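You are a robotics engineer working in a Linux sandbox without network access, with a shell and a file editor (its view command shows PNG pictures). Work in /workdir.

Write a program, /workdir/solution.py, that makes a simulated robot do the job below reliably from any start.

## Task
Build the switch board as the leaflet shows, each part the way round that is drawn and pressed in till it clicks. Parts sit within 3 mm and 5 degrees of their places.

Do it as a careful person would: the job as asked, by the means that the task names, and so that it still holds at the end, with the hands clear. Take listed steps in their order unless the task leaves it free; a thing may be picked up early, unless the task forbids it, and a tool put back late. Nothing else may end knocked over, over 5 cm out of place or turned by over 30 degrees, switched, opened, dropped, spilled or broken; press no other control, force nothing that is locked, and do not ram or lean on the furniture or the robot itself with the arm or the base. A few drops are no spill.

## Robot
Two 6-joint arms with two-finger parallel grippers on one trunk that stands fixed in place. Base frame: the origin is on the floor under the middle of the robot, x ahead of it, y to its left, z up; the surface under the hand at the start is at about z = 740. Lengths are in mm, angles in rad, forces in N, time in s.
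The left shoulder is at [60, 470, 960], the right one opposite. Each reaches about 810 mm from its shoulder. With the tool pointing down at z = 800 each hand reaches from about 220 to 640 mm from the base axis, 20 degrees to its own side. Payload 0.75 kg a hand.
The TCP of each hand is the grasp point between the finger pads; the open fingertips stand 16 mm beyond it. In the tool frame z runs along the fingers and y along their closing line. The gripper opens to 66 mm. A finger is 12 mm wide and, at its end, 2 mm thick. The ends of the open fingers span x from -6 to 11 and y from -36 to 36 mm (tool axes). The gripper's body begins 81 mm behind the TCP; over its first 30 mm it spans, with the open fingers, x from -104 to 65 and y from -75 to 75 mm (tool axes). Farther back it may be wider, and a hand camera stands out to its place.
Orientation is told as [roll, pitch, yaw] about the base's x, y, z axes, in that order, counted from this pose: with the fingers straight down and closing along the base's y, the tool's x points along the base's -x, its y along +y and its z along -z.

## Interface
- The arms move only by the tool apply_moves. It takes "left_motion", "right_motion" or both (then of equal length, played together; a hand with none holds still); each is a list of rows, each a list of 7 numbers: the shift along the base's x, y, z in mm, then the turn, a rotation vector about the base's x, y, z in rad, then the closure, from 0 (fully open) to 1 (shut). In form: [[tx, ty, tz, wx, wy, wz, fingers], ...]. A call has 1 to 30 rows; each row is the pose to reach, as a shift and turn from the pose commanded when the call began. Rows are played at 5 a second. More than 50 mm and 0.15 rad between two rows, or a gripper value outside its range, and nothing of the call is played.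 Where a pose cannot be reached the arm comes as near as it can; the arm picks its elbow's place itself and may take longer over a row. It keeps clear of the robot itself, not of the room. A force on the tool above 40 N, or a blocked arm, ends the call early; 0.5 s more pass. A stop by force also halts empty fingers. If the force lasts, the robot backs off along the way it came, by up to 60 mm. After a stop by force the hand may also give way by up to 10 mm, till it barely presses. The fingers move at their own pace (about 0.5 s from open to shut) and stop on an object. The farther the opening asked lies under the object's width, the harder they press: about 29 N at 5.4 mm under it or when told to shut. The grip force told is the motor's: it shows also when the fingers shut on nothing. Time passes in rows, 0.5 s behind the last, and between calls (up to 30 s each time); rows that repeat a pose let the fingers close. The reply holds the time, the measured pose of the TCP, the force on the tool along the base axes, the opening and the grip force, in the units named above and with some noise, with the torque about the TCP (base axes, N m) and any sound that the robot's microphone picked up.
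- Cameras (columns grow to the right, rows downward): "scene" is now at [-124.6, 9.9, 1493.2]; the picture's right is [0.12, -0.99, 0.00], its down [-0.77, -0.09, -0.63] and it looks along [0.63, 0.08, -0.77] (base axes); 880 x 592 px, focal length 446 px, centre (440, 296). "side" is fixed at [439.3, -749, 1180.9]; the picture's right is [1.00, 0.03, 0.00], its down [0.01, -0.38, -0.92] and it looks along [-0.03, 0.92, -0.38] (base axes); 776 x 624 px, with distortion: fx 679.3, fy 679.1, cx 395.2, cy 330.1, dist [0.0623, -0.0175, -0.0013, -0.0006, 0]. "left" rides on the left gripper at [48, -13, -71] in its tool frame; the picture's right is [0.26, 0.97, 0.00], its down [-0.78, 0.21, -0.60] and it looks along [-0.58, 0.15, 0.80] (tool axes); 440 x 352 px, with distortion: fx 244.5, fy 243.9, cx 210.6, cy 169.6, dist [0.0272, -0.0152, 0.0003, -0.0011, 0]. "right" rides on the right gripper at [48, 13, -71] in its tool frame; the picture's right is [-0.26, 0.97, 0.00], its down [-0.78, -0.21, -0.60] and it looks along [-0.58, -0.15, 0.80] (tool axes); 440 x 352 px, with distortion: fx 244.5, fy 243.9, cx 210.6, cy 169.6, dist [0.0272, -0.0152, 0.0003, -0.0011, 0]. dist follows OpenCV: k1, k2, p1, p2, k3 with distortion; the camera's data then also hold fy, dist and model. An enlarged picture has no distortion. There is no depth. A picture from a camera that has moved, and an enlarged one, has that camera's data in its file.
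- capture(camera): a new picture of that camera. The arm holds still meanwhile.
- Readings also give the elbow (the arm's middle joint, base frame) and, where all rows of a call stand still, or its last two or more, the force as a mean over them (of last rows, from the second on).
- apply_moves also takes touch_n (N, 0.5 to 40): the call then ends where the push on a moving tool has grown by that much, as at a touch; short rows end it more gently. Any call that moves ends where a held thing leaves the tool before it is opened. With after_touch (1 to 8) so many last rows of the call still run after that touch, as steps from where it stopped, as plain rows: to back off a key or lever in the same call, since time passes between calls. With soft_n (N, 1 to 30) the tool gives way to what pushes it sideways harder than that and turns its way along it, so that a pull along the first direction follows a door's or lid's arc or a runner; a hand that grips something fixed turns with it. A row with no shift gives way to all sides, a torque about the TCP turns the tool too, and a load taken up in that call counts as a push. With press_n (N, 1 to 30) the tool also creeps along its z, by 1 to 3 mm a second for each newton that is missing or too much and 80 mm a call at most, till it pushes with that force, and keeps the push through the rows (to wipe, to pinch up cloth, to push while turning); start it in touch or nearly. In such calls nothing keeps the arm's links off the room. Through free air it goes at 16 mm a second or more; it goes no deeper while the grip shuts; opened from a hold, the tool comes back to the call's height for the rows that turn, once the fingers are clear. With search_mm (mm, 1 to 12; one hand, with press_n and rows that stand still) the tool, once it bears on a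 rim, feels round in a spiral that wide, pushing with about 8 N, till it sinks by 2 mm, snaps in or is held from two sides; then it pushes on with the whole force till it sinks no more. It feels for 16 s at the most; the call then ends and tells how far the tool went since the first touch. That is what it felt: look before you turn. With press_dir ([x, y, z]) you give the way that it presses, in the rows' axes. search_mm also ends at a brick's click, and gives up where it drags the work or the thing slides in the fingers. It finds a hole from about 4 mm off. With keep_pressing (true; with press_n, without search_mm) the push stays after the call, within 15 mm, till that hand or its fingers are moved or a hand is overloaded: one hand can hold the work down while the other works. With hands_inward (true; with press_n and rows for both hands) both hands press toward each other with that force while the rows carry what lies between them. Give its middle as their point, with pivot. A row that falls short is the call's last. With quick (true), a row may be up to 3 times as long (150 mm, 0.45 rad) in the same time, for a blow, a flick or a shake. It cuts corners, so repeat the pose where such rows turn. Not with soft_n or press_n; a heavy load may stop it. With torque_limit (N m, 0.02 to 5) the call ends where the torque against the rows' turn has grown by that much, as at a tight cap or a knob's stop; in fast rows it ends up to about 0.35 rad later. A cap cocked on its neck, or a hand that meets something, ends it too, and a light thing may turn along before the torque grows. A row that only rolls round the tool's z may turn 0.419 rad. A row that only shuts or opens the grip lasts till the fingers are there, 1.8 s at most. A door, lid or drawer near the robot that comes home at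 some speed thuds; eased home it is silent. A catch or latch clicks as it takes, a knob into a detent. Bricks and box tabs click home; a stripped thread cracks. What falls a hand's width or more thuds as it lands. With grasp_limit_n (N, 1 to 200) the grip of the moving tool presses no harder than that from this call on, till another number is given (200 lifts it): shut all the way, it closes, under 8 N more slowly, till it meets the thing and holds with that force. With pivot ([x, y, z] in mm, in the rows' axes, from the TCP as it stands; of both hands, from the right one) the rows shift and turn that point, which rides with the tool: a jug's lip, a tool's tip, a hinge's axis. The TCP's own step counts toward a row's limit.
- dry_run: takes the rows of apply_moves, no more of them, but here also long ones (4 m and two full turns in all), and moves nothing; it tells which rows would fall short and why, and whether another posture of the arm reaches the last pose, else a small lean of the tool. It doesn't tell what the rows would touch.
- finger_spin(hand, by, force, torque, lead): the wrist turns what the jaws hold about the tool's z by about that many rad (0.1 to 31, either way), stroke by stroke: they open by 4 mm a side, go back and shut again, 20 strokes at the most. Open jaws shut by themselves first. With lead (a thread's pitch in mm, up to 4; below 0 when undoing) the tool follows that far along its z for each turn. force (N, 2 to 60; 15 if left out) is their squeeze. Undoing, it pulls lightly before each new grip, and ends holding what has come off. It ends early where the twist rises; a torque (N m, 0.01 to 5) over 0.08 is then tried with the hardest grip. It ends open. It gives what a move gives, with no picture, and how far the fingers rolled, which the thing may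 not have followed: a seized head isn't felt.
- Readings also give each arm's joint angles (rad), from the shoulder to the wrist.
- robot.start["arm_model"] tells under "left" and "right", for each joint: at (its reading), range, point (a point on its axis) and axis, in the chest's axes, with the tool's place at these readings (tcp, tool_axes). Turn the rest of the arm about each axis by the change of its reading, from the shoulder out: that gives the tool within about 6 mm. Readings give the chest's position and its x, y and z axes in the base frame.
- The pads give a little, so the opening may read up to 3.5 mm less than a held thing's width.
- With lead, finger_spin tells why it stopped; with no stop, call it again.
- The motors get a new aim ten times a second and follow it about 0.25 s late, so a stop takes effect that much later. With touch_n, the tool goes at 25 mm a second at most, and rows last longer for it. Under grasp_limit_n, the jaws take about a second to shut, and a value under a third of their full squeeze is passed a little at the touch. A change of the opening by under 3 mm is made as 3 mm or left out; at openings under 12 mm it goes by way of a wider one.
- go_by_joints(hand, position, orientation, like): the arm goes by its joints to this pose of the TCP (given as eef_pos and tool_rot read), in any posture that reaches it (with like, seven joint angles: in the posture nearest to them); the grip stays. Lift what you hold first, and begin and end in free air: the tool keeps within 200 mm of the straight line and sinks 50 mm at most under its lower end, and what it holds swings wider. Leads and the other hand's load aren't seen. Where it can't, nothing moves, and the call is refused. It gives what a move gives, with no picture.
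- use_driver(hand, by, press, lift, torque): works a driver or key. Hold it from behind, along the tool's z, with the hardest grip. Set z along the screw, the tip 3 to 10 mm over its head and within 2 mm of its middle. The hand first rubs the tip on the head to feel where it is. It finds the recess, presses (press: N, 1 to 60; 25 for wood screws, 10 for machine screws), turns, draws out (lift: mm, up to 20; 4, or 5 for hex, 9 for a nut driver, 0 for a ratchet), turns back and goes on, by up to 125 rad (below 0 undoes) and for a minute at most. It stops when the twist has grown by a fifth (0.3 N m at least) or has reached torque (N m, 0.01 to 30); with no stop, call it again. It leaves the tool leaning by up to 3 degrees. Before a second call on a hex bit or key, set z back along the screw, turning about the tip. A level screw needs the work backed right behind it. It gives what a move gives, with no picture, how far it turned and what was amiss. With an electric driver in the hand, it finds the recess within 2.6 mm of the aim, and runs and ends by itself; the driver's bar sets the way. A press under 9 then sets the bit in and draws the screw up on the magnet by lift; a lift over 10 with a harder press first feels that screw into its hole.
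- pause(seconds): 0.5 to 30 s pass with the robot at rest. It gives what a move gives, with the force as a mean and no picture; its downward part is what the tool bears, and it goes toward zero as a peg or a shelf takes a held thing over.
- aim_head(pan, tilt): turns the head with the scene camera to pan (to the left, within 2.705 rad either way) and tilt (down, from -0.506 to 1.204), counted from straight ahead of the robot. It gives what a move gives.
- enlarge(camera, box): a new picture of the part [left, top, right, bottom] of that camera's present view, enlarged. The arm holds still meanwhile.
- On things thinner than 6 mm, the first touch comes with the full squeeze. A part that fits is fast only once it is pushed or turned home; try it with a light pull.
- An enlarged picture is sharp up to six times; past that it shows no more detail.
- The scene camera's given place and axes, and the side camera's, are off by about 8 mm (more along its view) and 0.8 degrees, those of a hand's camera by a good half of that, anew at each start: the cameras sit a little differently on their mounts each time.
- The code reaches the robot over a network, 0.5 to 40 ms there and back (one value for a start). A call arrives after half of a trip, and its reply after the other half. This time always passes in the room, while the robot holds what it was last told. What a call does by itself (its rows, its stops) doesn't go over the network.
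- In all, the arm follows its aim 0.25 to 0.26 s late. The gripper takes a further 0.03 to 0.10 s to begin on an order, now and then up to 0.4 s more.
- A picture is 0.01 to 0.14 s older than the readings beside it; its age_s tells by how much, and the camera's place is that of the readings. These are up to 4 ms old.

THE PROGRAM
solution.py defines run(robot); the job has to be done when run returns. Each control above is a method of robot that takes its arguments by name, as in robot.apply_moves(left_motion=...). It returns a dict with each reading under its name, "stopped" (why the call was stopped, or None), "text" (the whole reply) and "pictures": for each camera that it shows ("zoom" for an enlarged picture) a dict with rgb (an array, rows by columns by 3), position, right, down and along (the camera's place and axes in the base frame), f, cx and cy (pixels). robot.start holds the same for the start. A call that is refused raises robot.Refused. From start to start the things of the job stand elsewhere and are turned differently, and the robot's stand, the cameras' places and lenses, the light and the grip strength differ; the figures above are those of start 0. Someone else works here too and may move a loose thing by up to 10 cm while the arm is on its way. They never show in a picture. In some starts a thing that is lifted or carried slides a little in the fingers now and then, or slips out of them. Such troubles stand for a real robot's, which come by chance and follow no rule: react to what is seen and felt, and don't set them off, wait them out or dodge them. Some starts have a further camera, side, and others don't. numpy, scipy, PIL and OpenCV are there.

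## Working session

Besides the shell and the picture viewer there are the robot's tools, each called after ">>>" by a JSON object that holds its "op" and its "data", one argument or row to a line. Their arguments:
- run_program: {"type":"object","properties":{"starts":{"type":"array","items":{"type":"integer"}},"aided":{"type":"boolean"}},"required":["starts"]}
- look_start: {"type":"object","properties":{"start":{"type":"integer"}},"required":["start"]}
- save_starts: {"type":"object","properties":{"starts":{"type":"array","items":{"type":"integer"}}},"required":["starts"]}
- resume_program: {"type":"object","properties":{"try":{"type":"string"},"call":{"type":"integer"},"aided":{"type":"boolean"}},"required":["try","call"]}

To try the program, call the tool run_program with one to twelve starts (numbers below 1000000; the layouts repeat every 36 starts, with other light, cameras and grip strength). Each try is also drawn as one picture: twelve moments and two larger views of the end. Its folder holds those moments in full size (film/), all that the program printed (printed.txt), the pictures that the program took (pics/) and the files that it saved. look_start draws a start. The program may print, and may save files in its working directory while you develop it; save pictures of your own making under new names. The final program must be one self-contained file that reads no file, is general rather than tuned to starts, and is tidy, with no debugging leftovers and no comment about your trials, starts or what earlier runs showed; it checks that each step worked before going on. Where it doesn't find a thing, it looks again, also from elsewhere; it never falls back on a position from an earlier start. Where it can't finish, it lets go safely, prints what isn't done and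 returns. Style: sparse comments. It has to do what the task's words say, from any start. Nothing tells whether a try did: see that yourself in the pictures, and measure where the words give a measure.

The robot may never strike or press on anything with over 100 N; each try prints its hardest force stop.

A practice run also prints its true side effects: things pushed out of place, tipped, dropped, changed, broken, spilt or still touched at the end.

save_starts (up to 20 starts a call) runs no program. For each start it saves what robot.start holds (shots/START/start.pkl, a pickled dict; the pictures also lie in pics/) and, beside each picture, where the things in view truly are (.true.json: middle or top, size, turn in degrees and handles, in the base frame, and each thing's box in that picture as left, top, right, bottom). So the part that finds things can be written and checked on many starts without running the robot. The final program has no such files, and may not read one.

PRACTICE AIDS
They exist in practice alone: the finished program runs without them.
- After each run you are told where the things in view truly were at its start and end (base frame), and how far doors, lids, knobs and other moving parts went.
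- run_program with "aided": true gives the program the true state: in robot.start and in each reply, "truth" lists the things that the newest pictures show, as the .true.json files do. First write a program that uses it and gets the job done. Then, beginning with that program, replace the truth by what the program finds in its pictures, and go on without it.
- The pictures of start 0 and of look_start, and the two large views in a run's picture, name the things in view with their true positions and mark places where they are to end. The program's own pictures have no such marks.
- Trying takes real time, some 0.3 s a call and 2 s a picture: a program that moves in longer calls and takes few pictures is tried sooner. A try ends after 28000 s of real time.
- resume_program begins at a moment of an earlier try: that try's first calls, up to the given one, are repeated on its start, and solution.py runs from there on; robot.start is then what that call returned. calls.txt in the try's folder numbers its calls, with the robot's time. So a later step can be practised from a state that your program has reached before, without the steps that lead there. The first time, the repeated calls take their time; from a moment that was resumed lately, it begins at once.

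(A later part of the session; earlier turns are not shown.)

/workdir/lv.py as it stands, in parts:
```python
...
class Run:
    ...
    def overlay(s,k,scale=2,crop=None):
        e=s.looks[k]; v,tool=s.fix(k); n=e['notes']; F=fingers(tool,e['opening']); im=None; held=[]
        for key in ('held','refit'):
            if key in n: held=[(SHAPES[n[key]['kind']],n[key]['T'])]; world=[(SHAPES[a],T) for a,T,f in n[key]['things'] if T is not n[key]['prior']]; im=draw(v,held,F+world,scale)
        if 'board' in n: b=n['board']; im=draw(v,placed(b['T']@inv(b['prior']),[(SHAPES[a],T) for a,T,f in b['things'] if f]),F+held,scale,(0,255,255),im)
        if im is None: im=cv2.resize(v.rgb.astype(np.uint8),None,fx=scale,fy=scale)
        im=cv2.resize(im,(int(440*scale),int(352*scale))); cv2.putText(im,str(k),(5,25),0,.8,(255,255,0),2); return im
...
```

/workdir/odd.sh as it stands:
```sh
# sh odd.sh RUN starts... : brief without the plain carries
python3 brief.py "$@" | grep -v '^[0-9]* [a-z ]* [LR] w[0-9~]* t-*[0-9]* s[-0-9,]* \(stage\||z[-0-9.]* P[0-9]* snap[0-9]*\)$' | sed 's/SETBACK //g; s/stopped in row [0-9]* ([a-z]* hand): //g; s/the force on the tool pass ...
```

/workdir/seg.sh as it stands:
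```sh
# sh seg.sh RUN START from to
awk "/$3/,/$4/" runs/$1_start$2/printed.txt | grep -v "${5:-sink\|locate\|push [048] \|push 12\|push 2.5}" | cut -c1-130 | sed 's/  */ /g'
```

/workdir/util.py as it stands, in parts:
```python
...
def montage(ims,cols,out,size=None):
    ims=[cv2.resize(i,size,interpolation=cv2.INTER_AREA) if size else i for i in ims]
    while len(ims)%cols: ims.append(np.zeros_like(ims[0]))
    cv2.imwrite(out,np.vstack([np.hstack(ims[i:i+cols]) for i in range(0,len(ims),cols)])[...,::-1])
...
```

```bash
cd /workdir && export OMP_NUM_THREADS=1 OPENBLAS_NUM_THREADS=1; sh seg.sh 023 96 'STEP cover' 'MEND frame' 'push [08] \|push 1[258]\|push 2[147.]\|sink.* [0-9][0-9]\.[0-9 ]\]' | head -62; python3 - <<'EOF'
from lv import *
R=Run('023_start96'); ks=[e['k'] for e in R.looks if e['tag'] in('insert','press') and e.get('time',0)>1670]
montage([R.overlay(k,1) for k in ks[:12]],4,'tmp/m.png')
EOF
```

```text
STEP cover [0. 0.]
CARRY cover right cost 3.52 w 19 tilt -15 tip 0 [78. 0. -2.] spare 39,42 stage [ 500. -130.] t 1616.8
locate right 0.91 365 11 [-0.2 -0.7 -0.5] [ 0. -0.3 0.1]
 fit cover 0.9 [-0.1 0.3 0. -0. 0.3 -0.1]
 at grip [ 1.1 0.4 1.8 -0.2 -0.2 -0.4]
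 opening 17.9 of 19
locate right 0.36 137 11 [ 0.6 -1.4 -1. ] [ 1. -0.1 0.2]
 held 0.75 [ 0.1 0.2 0.3 -0.1 0.2 0.3] open 17.9
 set down [-1.4 -0.7 -0.3 0.3 -0.1 0.5]
 let go 10
CARRY cover left cost 1.91 w 15 tilt -40 tip 0 [45. 98. -0.] spare 59,38 FINAL t 1664.8
locate left 0.68 327 10 [ 3.7 -1.8 12.4] [0.4 2.9 0.8]
locate left 0.69 331 54 [ 4.3 -2.2 13. ] [0.8 3.3 0.8]
 fit cover 0.69 [ 0. -0.1 0.7 -0.8 0.8 0.1]
 at grip [ 0.7 -0.4 0.7 -0.1 -0.2 0. ]
 opening 14.0 of 15.3
locate left 0.34 236 15 [-5. -3.3 -0.5] [-2.4 1.1 -2.1]
 held 0.66 [ 2.1 -0.3 0.9 0.1 -0. 0.1] open 14.0
 board 0.41 269 [ 1.5 0.3 3.1 0.1 -0.4 0.5]
 sink [1. 0.4 8.3]
 sink [-0.6 0.4 4.8]
 sink [-0.8 0.5 3.5]
 sink [ 1.1 -1.4 2.6]
 sink [ 1.1 -1.5 2.5]
 sink [ 1. -1.4 2.6]
 held 0.63 [-0.1 0.1 0.2 0. -0. 0.1] open 14.0
 there (0, 0) [ 0.1 1.5 13.9 -0.6 0.5 -0.4] low 13.4 True
 let go 10.0
 press left tilt 30 spare 66
locate left 0.11 206 12 [ 1.5 2.7 -5.7] [1. 1.6 0. ]
locate left 0.27 196 54 [ 8. 3. -8.3] [ 1.3 0.1 -0.5]
 fit cover 0.59 [ 0.3 5.2 17.7 1.2 0.3 0.6]
CARRY cover left cost 0.94 w 15 tilt -30 tip 0 [45. 98. -1.] spare 72,70 FINAL t 1732.1
 lies [ 615.2 134. 822.4 0.5 -2. -179.4]
locate left 0.27 184 13 [-0.7 4.6 -4.9] [ 0.7 -0.6 -1. ]
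locate left 0.47 166 53 [-1. 2.7 -6.5] [ 1.8 -1.1 -1. ]
 fit cover 0.64 [-1.9 0.4 2.9 0.6 -0.5 -0.1]
 at grip [-0.7 0.2 -0.5 0.8 1.3 0. ]
 opening 14.0 of 15.3
locate left 0.54 159 13 [-0.9 2.7 -6.8] [ 1.5 -1.3 -1. ]
locate left 0.54 156 53 [-1.1 2.6 -6.8] [ 1.6 -1.4 -1. ]
 held 0.55 [ 1.4 -0.1 0.1 0.1 0.3 0.3] open 14.0
 board 0.22 223 [ 1.5 -3.3 2.3 -0.1 -0.2 -0.5]
 sink [ 0.7 -0.3 8.5]
 sink [ 1.1 -0.9 7.6]
 sink [ 0.9 -0.8 6.4]
 sink [ 0.8 -0.6 5.3]
 sink [ 0.8 -0.8 4.9]
 sink [ 0.7 -0.4 3.4]
 sink [ 0.4 -0.2 2.4]
 sink [ 0.4 -0.1 2.2]
 sink [ 0.4 -0.1 2. ]
 push 4.5 [ 0.5 -0.2 4.3]
 held 0.48 [ 1. -0.1 0.8 -0.1 0. -0.7] open 14.0
 there (0, 0) [ 0.8 -0.7 13.7 -1.3 -1.3 2.1] low 9.0 False
 heard: pop
 board 0.3 216 [ 1.2 -4.6 2.2 -0.5 -0.3 0.6]
 sink [1.8 0.1 8.4]
 sink [ 2.3 -0.8 8.1]
 sink [ 1.3 -0.8 6.3]
 sink [ 0.4 -0.4 4. ]
 sink [ 0.7 -0.4 3.6]
```

View /workdir/tmp/m.png

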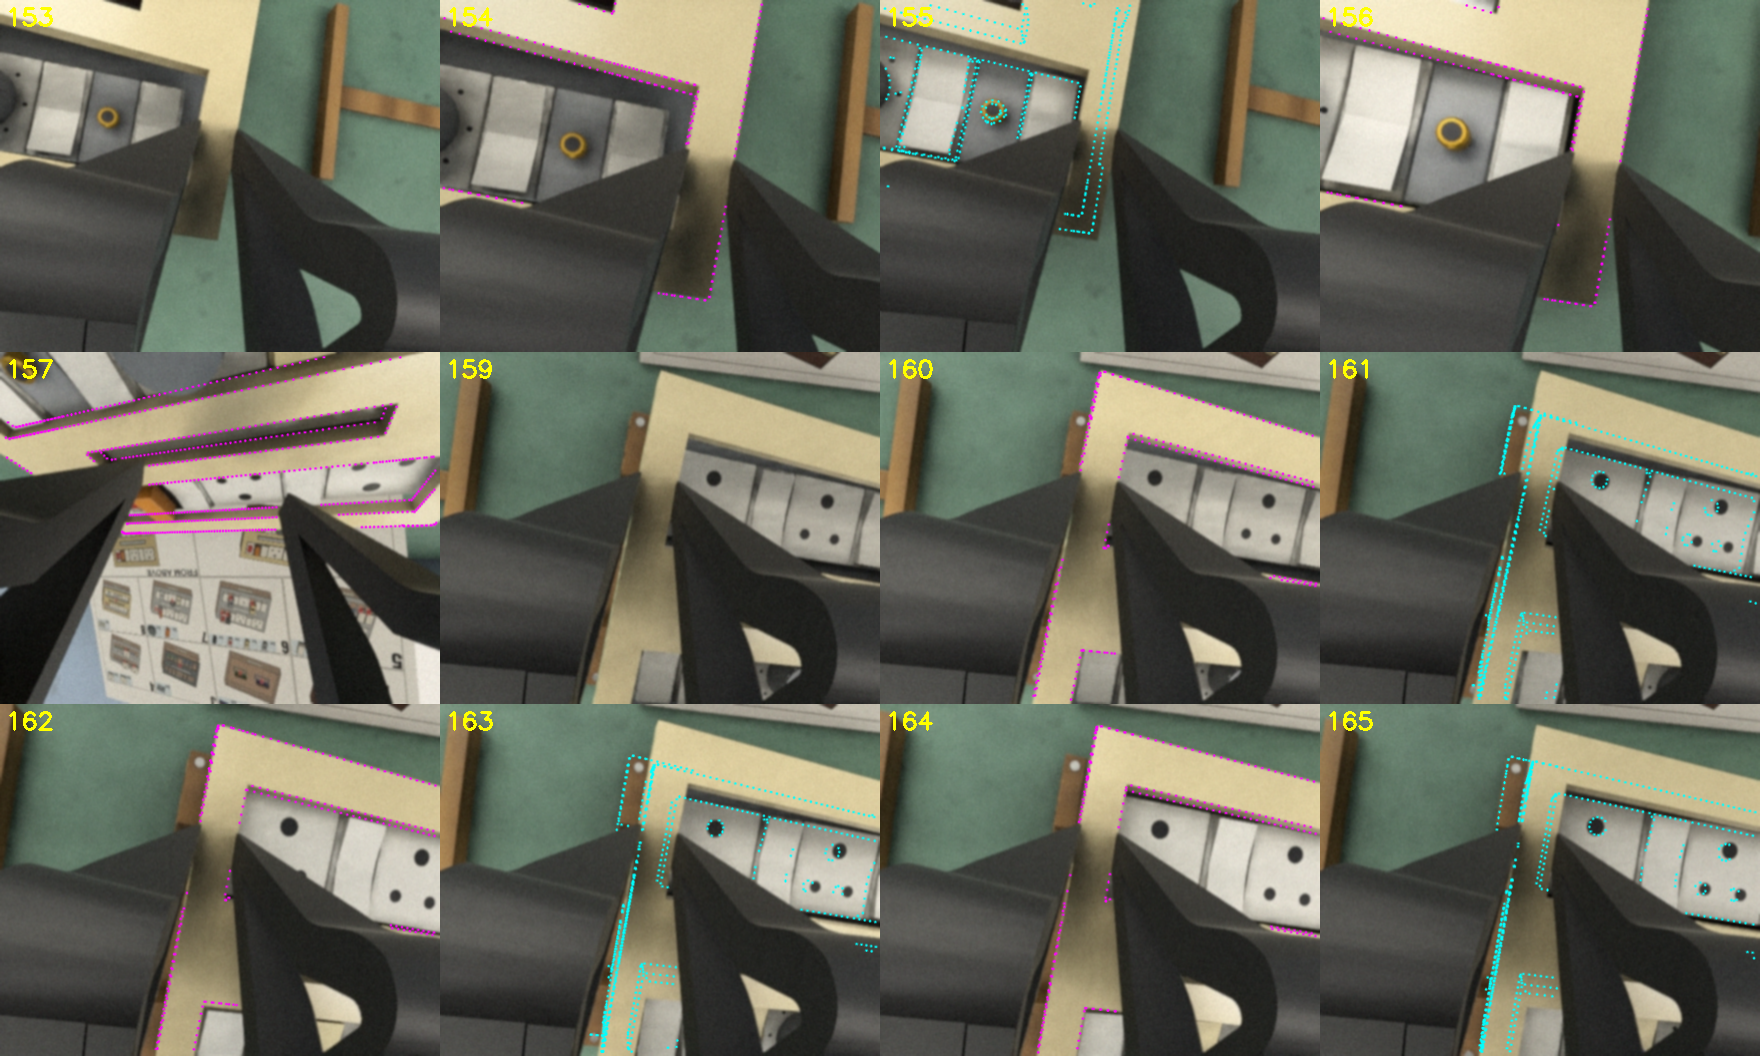

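```bash
cd /workdir && W=260 sh odd.sh 023 82 85 67 70 68; grep -h "^CARRY" runs/023_*/printed.txt | awk '{for(i=1;i<=NF;i++) if($i=="spare"){split($(i+1),a,","); if(a[2]+0<12) print}}' | cut -c7-110 | sed 's/  */ /g' | sed 's/ FINAL.*//' | sort | head -50
```

```text
== 67
200 earth link L w52 t-40 s27,25 (held 0.45 [0.1,0.1,0.9,-0.4,2.8,-0.2]) |z1.8 P40
264 earth link L w52 t-40 s27,25 !lies [609.8 51.9 756.2 -0.2 -0.2 -179.9] (held 0.45 [-1.1,-0.1,4.2,2.0,16.3,2.0]) (held 0.44 [2.1,0.1,-2.6,-1.2,-1.4,-0.6]) |z4.8 |z6.6 (held 0.37 [-2.5,0.4,-1.8,2.3,-4.8,-0.3]) |z5.2 (held 0.28 [-0.9,0.4,-1.1,-2.3,0.2,-0.9]) 
357 earth link L w52 t-40 s27,25 !lies [612.2 52.7 755.3 0.5 -1.3 0.4] (held 0.12 [-2.8,0.1,-2.6,0.9,0.7,1.2]) !the earth link does not show in the hand (held 0.06 [-2.7,-0.0,-2.3,-0.5,0.7,-0.2]) (held 0.09 [-2.0,0.3,-1.5,1.1,0.5,0.0]) (held 0.06 [-2.4,-0.0,-1
488 frame L w11 t-30 s25,11 |z2.3 |z5.2 P40 snap27
648 outlet L w44 t-40 s386,51 |z8. P40 P40 snap18
910 switch L w22 t55 s195,16 (held 0.74 [-1.9,0.4,3.7,-2.0,-0.6,-2.2]) |z18.6 |z17.2 |z17.5 |z18.2 |z18.5 |z18.2 |z17. |z18. !the switch does not go in
1115 switch L w22 t-48 s199,9 (held 0.74 [-0.2,-0.1,0.5,0.2,-3.8,-0.4]) |z11.3 P48 P48 snap12
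1609 fuse base L w22 t55 s44,1 |z12.6 pop !MEND frame P40 !MEND switch P48 snap12 P48 snap15
1739 neon L w22~ t55 s166,-3 !the held thing left the tool; the com
1771 neon L w22 t-135 s148,89 stage !lies [398.8 373.6 766.4 123.5 130.5 1.1]
1819 neon L w22~ t-55 s122,-3 !lies [510.9 376.6 762.2 52.4 -78.5 52.4] |z12.6 P55 snap8
2020 bell push L w44 t30 s47,42 |z16.5 |z12. P30 snap15
2113 fuse carrier L w14~ t55 s94,11 |z7.2 |z7.3 |z8.7 |z7.5 |z9. |z8. |z7.6 |z8.3 !the fuse carrier does not go in (held 0.57 [1.1,-0.0,0.0,1.7,2.7,-1.1])
2297 fuse carrier L w14~ t55 s101,11 |z6.5 pop (held 0.46 [-0.5,0.1,-1.3,2.7,0.1,-0.6]) |z9.6 |z9.5 |z10.3 |z9.7 |z9.7 (held 0.48 [-0.8,-0.3,-0.4,4.1,-6.5,0.7]) |z9.5 !the fuse carrier has shifted too far in the fingers (held 0.73 [1.1,0.0,-0.1,-1.4,7.0,-0.2])
2499 fuse carrier L w14~ t-48 s113,4 (held 0.62 [-1.6,0.1,0.9,-3.3,-0.5,-0.1]) |z7.1 |z11. |z14.5 |z7. |z8.3 |z8.3 |z3.1 P48 snap15
2730 cover R w19 t-48 s88,22 |z12. P30
2784 cover L w15 t-30 s48,43 !lies [607.9 98. 814.5 -1.3 0.2 179.8] (held 0.66 [-0.0,-0.0,0.1,3.3,4.9,0.1]) |z11.9 |z8.1 P30 snap24 !not done: [] 0
== 68
206 earth link L w14~ t40 s382,19 (held 0.41 [-0.3,-0.1,-0.3,-2.6,0.4,-0.5]) (held 0.46 [0.2,0.0,-0.4,-3.6,-0.0,-0.4]) |z2.3 P40 snap21
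1690 cover R w19 t-30 s144,34 |z8. P30 snap24 !not done: [] 0
== 70
83 neutral link R w50 t15 s56,59 stage (held 0.43 [0.3,-0.1,-0.5,-0.1,3.1,0.1])
126 neutral link L w14 t40 s56,14 !the neutral link is not where it was
274 earth link R w14 t40 s69,23 (held 0.25 [0.2,-0.1,-1.2,0.2,0.1,0.0]) |z1.5 P30 snap18
393 frame L w14 t-15 s36,51 |z4.7 P40
445 frame R w11 t-44 s37,35 !lies [554.1 -30.3 800. -2.1 -0.3 0.1] |z1.8 P40 snap27
562 outlet R w44 t55 s72,10 |z16.7 |z10.6 P48 snap15
1177 switch R w22 t30 s51,51 (held 0.41 [0.9,0.1,2.9,0.3,-1.7,-0.0]) |z18. |z7.5 P30 snap12
1351 fuse base R w22 t48 s180,38 |z17. |z12.2 P48 snap18
1489 neon R w22 t40 s93,43 |z15.6 |z21.3 (held 0.44 [2.2,-0.0,2.4,0.5,4.6,0.1]) |z16.7 |z15.2 |z8.7 P40 snap12
1899 fuse carrier R w14 t48 s72,41 (held 0.26 [1.3,-0.1,-0.4,-0.0,-0.0,0.0]) |z1.1 P40 snap21
2051 cover R w44 t-40 s73,19 |z9.6 P40 snap21 !not done: [] 0
== 82
203 earth link L w51 t-44 s34,-0 !the earth link has shifted too far in the fingers !survey: missing ['earth link'] box [602. 39.] !around left 380 420 missing ['earth link'] !around left 300 200 missing ['earth link'] !around left 460 180 missing []
296 earth link L w52 t30 s-2,97 stage !lies [560.8 23.9 751.9 0.2 2.3 10.7] (held 0.38 [0.4,-0.3,-0.5,1.2,4.0,-0.8])
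338 earth link L w51 t-44 s88,-0 !the held thing left the tool; the com
378 earth link L w51 t-44 s167,-0 !the fingers missed the earth link
463 earth link L w51 t-44 s92,-0 !the earth link has shifted too far in the fingers
525 earth link L w50 t62 s27,195 stage !lies [480.5 97.9 750.9 33.9 -90.6 29.8] (held 0.55 [3.0,0.1,-1.4,-1.0,12.0,0.1])
571 earth link L w50 t48 s157,81 stage !lies [387.9 454.1 747. 52.4 78.5 -52.4] !the fingers did not get round the earth link
593 earth link L w50 t62 s153,148 stage !lies [388.1 453.4 753.2 60.2 91.4 -47.5] !the fingers missed the earth link
674 earth link L w14 t48 s157,202 stage !lies [342. 439.1 770.6 84.5 38.4 32.6]
698 earth link L w14 t55 s163,200 stage !lies [348.5 439.4 772.3 91.9 34.9 28.] !the fingers missed the earth link
726 earth link L w14 t-44 s152,200 stage !lies [341.2 438.4 771.9 84.8 37.9 32.4] !the earth link is not where it was
760 earth link L w14 t-44 s148,200 stage !lies [343.2 440.1 768.6 84.5 38.8 32.5] !the earth link is not where it was !survey: missing ['earth link'] box [602. 39.] !around left 380 420 missing []
854 earth link L w14 t135 s350,103 stage !lies [365.5 448.9 767.6 -71.3 -158.7 8.3] !the fingers missed the earth link
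892 earth link L w14 t-135 s382,155 stage !lies [348.6 456. 762.3 -90.6 -142.2 -6.5] (held 0.72 [-14.2,0.2,9.5,-0.8,1.6,-0.3])
941 earth link L w14 t-30 s263,142 stage !lies [397.7 433.5 765. -88.7 -17.7 17.7]
988 earth link L w51 t-44 s261,1 !the fingers missed the earth link
1261 outlet L w44~ t55 s85,16 |z16.8 |z16.8 (held 0.69 [-0.8,0.3,-0.1,1.6,-3.2,0.5]) |z11.6 P48 snap12
1401 outlet L w44 t48 s89,32 |z16.1 |z17.8 |z16.6 |z7. P40 snap18
1669 switch R w22~ t55 s61,-10 (held 0.74 [-0.3,-0.1,0.1,-0.9,-2.6,0.6]) |z15.5 |z15.4 (held 0.54 [-0.5,-0.1,2.7,-1.4,2.1,2.8]) |z17.8 |z12.5 P55 snap15
2162 fuse base R w22~ t55 s192,7 (held 0.72 [0.7,-0.3,2.2,-2.7,7.7,0.7]) !the fuse base has shifted too far in the fingers
2229 fuse base R w22~ t-48 s184,2 |z10.6 P48 P62 snap15
2380 neon R w22 t55 s90,10 |z17.9 |z16.4 |z17.8 |z16.8 |z19.2 |z18.1 |z12.5 P48 snap12
2694 bell push L w44 t40 s82,34 (held 0.62 [0.9,0.0,1.7,0.1,3.3,-0.2]) |z7.6 P30 snap15
2809 fuse carrier R w14~ t55 s48,6 (held 0.48 [0.2,0.3,-0.6,-3.2,0.3,-0.4]) |z7.4 |z8.1 |z8.1 |z2.5 P48 snap !STOP FORCE 
2941 knob R w30 t40 s86,28 (held 0.55 [1.7,-0.1,-0.5,-0.2,4.4,0.0]) |z1.1 P44 snap15
3013 cover R w19 t-48 s94,29 |z9.3 P40 snap24 !not done: [] 0
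== 85
121 neutral link L w50 t30 s39,13 !the neutral link has shifted too far in the fingers
180 neutral link L w50 t30 s36,12 !the neutral link has shifted too far in the fingers
283 neutral link L w14~ t30 s57,5 (held 0.48 [-0.3,-0.5,-0.6,-3.3,0.6,-0.6]) !the neutral link has shifted too far in the fingers (held 0.48 [-0.3,-0.4,-0.2,-3.6,0.1,-0.5])
390 neutral link L w14~ t30 s55,8 !the neutral link has shifted too far in the fingers
537 earth link L w51 t-44 s166,1 !the fingers missed the earth link
563 earth link L w50 t90 s47,160 stage !lies [450.5 136.7 747.8 -7. 94.4 10.1] (held 0.41 [-7.9,0.1,2.6,-0.3,-18.6,-0.3])
610 earth link L w50 t48 s82,191 stage !lies [381.1 193.3 747. 85.5 57.1 -85.5] !the earth link is not where it was
631 earth link L w52 t-44 s122,-5 |z2.8 P48 P44 snap18
787 frame L w14 t-15 s106,44 !the held thing left the tool; the com !survey: missing ['frame'] box [600. 48.] !around left 380 420 missing [] !no way [588.4 310.3 769.6 5. -6.6 65.1] True !no grip takes the frame to its place
844 frame L w14 t15 s121,36 !lies [590.6 316.1 769.3 6.8 -7.5 65.6] |z1. P44 snap24
959 outlet L w44 t62 s124,7 (held 0.61 [1.3,0.1,-0.2,0.1,14.3,0.4]) !the outlet has shifted too far in the fingers
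1016 outlet L w44~ t-48 s134,9 |z6.7 P48 P48 snap18
1263 switch L w22 t48 s167,20 (held 0.68 [-0.5,0.1,1.5,-0.2,2.6,-0.1]) (held 0.57 [-0.4,-0.0,1.3,-0.1,2.7,-0.1]) |z16.5 (held 0.55 [-0.3,-0.0,1.1,-0.1,2.8,-0.1]) |z8.7 P44 snap12
2040 aerial outlet R w44 t55 s85,25 (held 0.5 [2.9,-0.3,-1.8,-0.1,0.0,0.1]) |z28.9 |z29.2 |z28.8 |z32.4 (held 0.42 [-2.4,0.2,0.8,-0.1,-7.9,0.5]) |z30.2 |z17. |z16. |z15.9 !the aerial outlet does not go in
2458 fuse carrier R w14~ t55 s66,1 (held 0.39 [1.3,-0.1,-1.4,-4.0,0.4,0.8]) |z3.4 P48 snap15
2610 cover R w19 t-40 s104,47 |z10.7 P40 snap24 !not done: [] 0
earth link left cost 10.03 w 52 tilt -44 tip 0 [-3. 1. 12.] spare 122,-5
earth link left cost 10.88 w 51 tilt -44 tip 0 [ 5. -2. 11.] spare 88,-0
earth link left cost 13.51 w 51 tilt -44 tip 0 [ 5. -2. 11.] spare 167,-0
earth link left cost 14.57 w 51 tilt -44 tip 0 [ 5. -2. 11.] spare 92,-0
earth link left cost 17.54 w 51 tilt -44 tip 0 [-5. 2. 11.] spare 261,1
earth link left cost 19.61 w 52 tilt -40 tip 0 [-2. 1. 12.] spare 331,-12
earth link left cost 8.62 w 51 tilt -44 tip 0 [-5. 2. 11.] spare 166,1
earth link left cost 9.23 w 51 tilt -44 tip 0 [-5. 2. 11.] spare 34,-0
frame left cost 1.83 w 11 tilt -30 tip 0 [ 0. 45. 5.] spare 25,11
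fuse base left cost 4.37 w 22 tilt 55 tip 0 [-13. 0. 25.] spare 44,1
fuse base left cost 4.84 w 22 tilt 55 tip 0 [-13. 0. 25.] spare 167,0
fuse base left cost 9.85 w 50 tilt 55 tip 0 [ 2. -4. 25.] spare 105,-7
fuse base right cost 4.74 w 22 tilt 55 tip -0.09 [-13. 0. 25.] spare 192,7
fuse base right cost 5.12 w 22 tilt 55 tip -0.09 [13. -0. 25.] spare 50,3
fuse base right cost 5.83 w 22 tilt -48 tip 0.09 [13. 0. 25.] spare 184,2
fuse carrier left cost 3.24 w 14 tilt 55 tip 0.09 [-7. 0. 15.] spare 167,11
fuse carrier left cost 3.26 w 14 tilt 55 tip 0.09 [ 7. -0. 15.] spare 94,11
fuse carrier left cost 4.75 w 14 tilt 55 tip 0.09 [-7. 0. 15.] spare 101,11
fuse carrier left cost 5.15 w 14 tilt -48 tip -0.09 [ 7. 0. 14.] spare 113,4
fuse carrier right cost 4.23 w 14 tilt 55 tip -0.09 [-7. 0. 15.] spare 48,6
fuse carrier right cost 5.40 w 14 tilt 55 tip -0.09 [-7. 0. 15.] spare 66,1
neon left cost 6.34 w 22 tilt -55 tip -0.09 [13. 0. 25.] spare 122,-3
neon left cost 6.46 w 22 tilt 55 tip 0.09 [-13. 0. 25.] spare 68,-3
neon left cost 6.49 w 22 tilt 55 tip 0.09 [13. -0. 25.] spare 166,-3
neon right cost 10.52 w 22 tilt 55 tip -0.09 [-13. 0. 25.] spare 56,-20
neon right cost 10.99 w 22 tilt -55 tip 0.09 [13. 0. 25.] spare 19,-19
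neon right cost 11.65 w 22 tilt -55 tip 0.09 [13. 0. 25.] spare 18,-17
neon right cost 11.83 w 22 tilt 55 tip -0.09 [13. -0. 25.] spare 53,-20
neon right cost 13.57 w 22 tilt 55 tip -0.09 [-13. 0. 25.] spare 47,-20
neon right cost 15.01 w 22 tilt 55 tip -0.09 [-13. 0. 25.] spare 45,-20
neon right cost 18.84 w 22 tilt -55 tip 0.09 [-13. 0. 25.] spare -0,-19
neon right cost 19.25 w 22 tilt -55 tip 0.09 [-13. 0. 25.] spare 1,-19
neon right cost 2.08 w 22 tilt 55 tip 0 [-13. 0. 25.] spare 90,10
neon right cost 2.69 w 22 tilt 55 tip 0 [-13. 0. 25.] spare 47,6
neutral link left cost 3.79 w 50 tilt 30 tip 0 [ 0. 0. 11.] spare 128,9
neutral link left cost 4.55 w 14 tilt 30 tip -0.09 [ -0. -16. 11.] spare 57,5
neutral link left cost 5.74 w 14 tilt 30 tip -0.09 [ -0. -16. 11.] spare 55,8
outlet left cost 2.46 w 44 tilt 62 tip 0 [-13. 0. 25.] spare 124,7
outlet left cost 3.46 w 44 tilt -48 tip -0.09 [-13. 0. 25.] spare 134,9
outlet right cost 1.72 w 44 tilt 55 tip 0 [-13. 0. 25.] spare 72,10
switch left cost 2.05 w 22 tilt -48 tip 0 [13. 0. 25.] spare 199,9
switch left cost 2.33 w 22 tilt 55 tip 0 [-13. 0. 25.] spare 132,11
switch left cost 2.69 w 22 tilt 55 tip 0 [-13. 0. 25.] spare 128,5
switch right cost 7.17 w 22 tilt 55 tip -0.09 [-13. 0. 25.] spare 61,-10
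switch right cost 8.17 w 22 tilt 55 tip -0.09 [-13. 0. 25.] spare 146,-14
```

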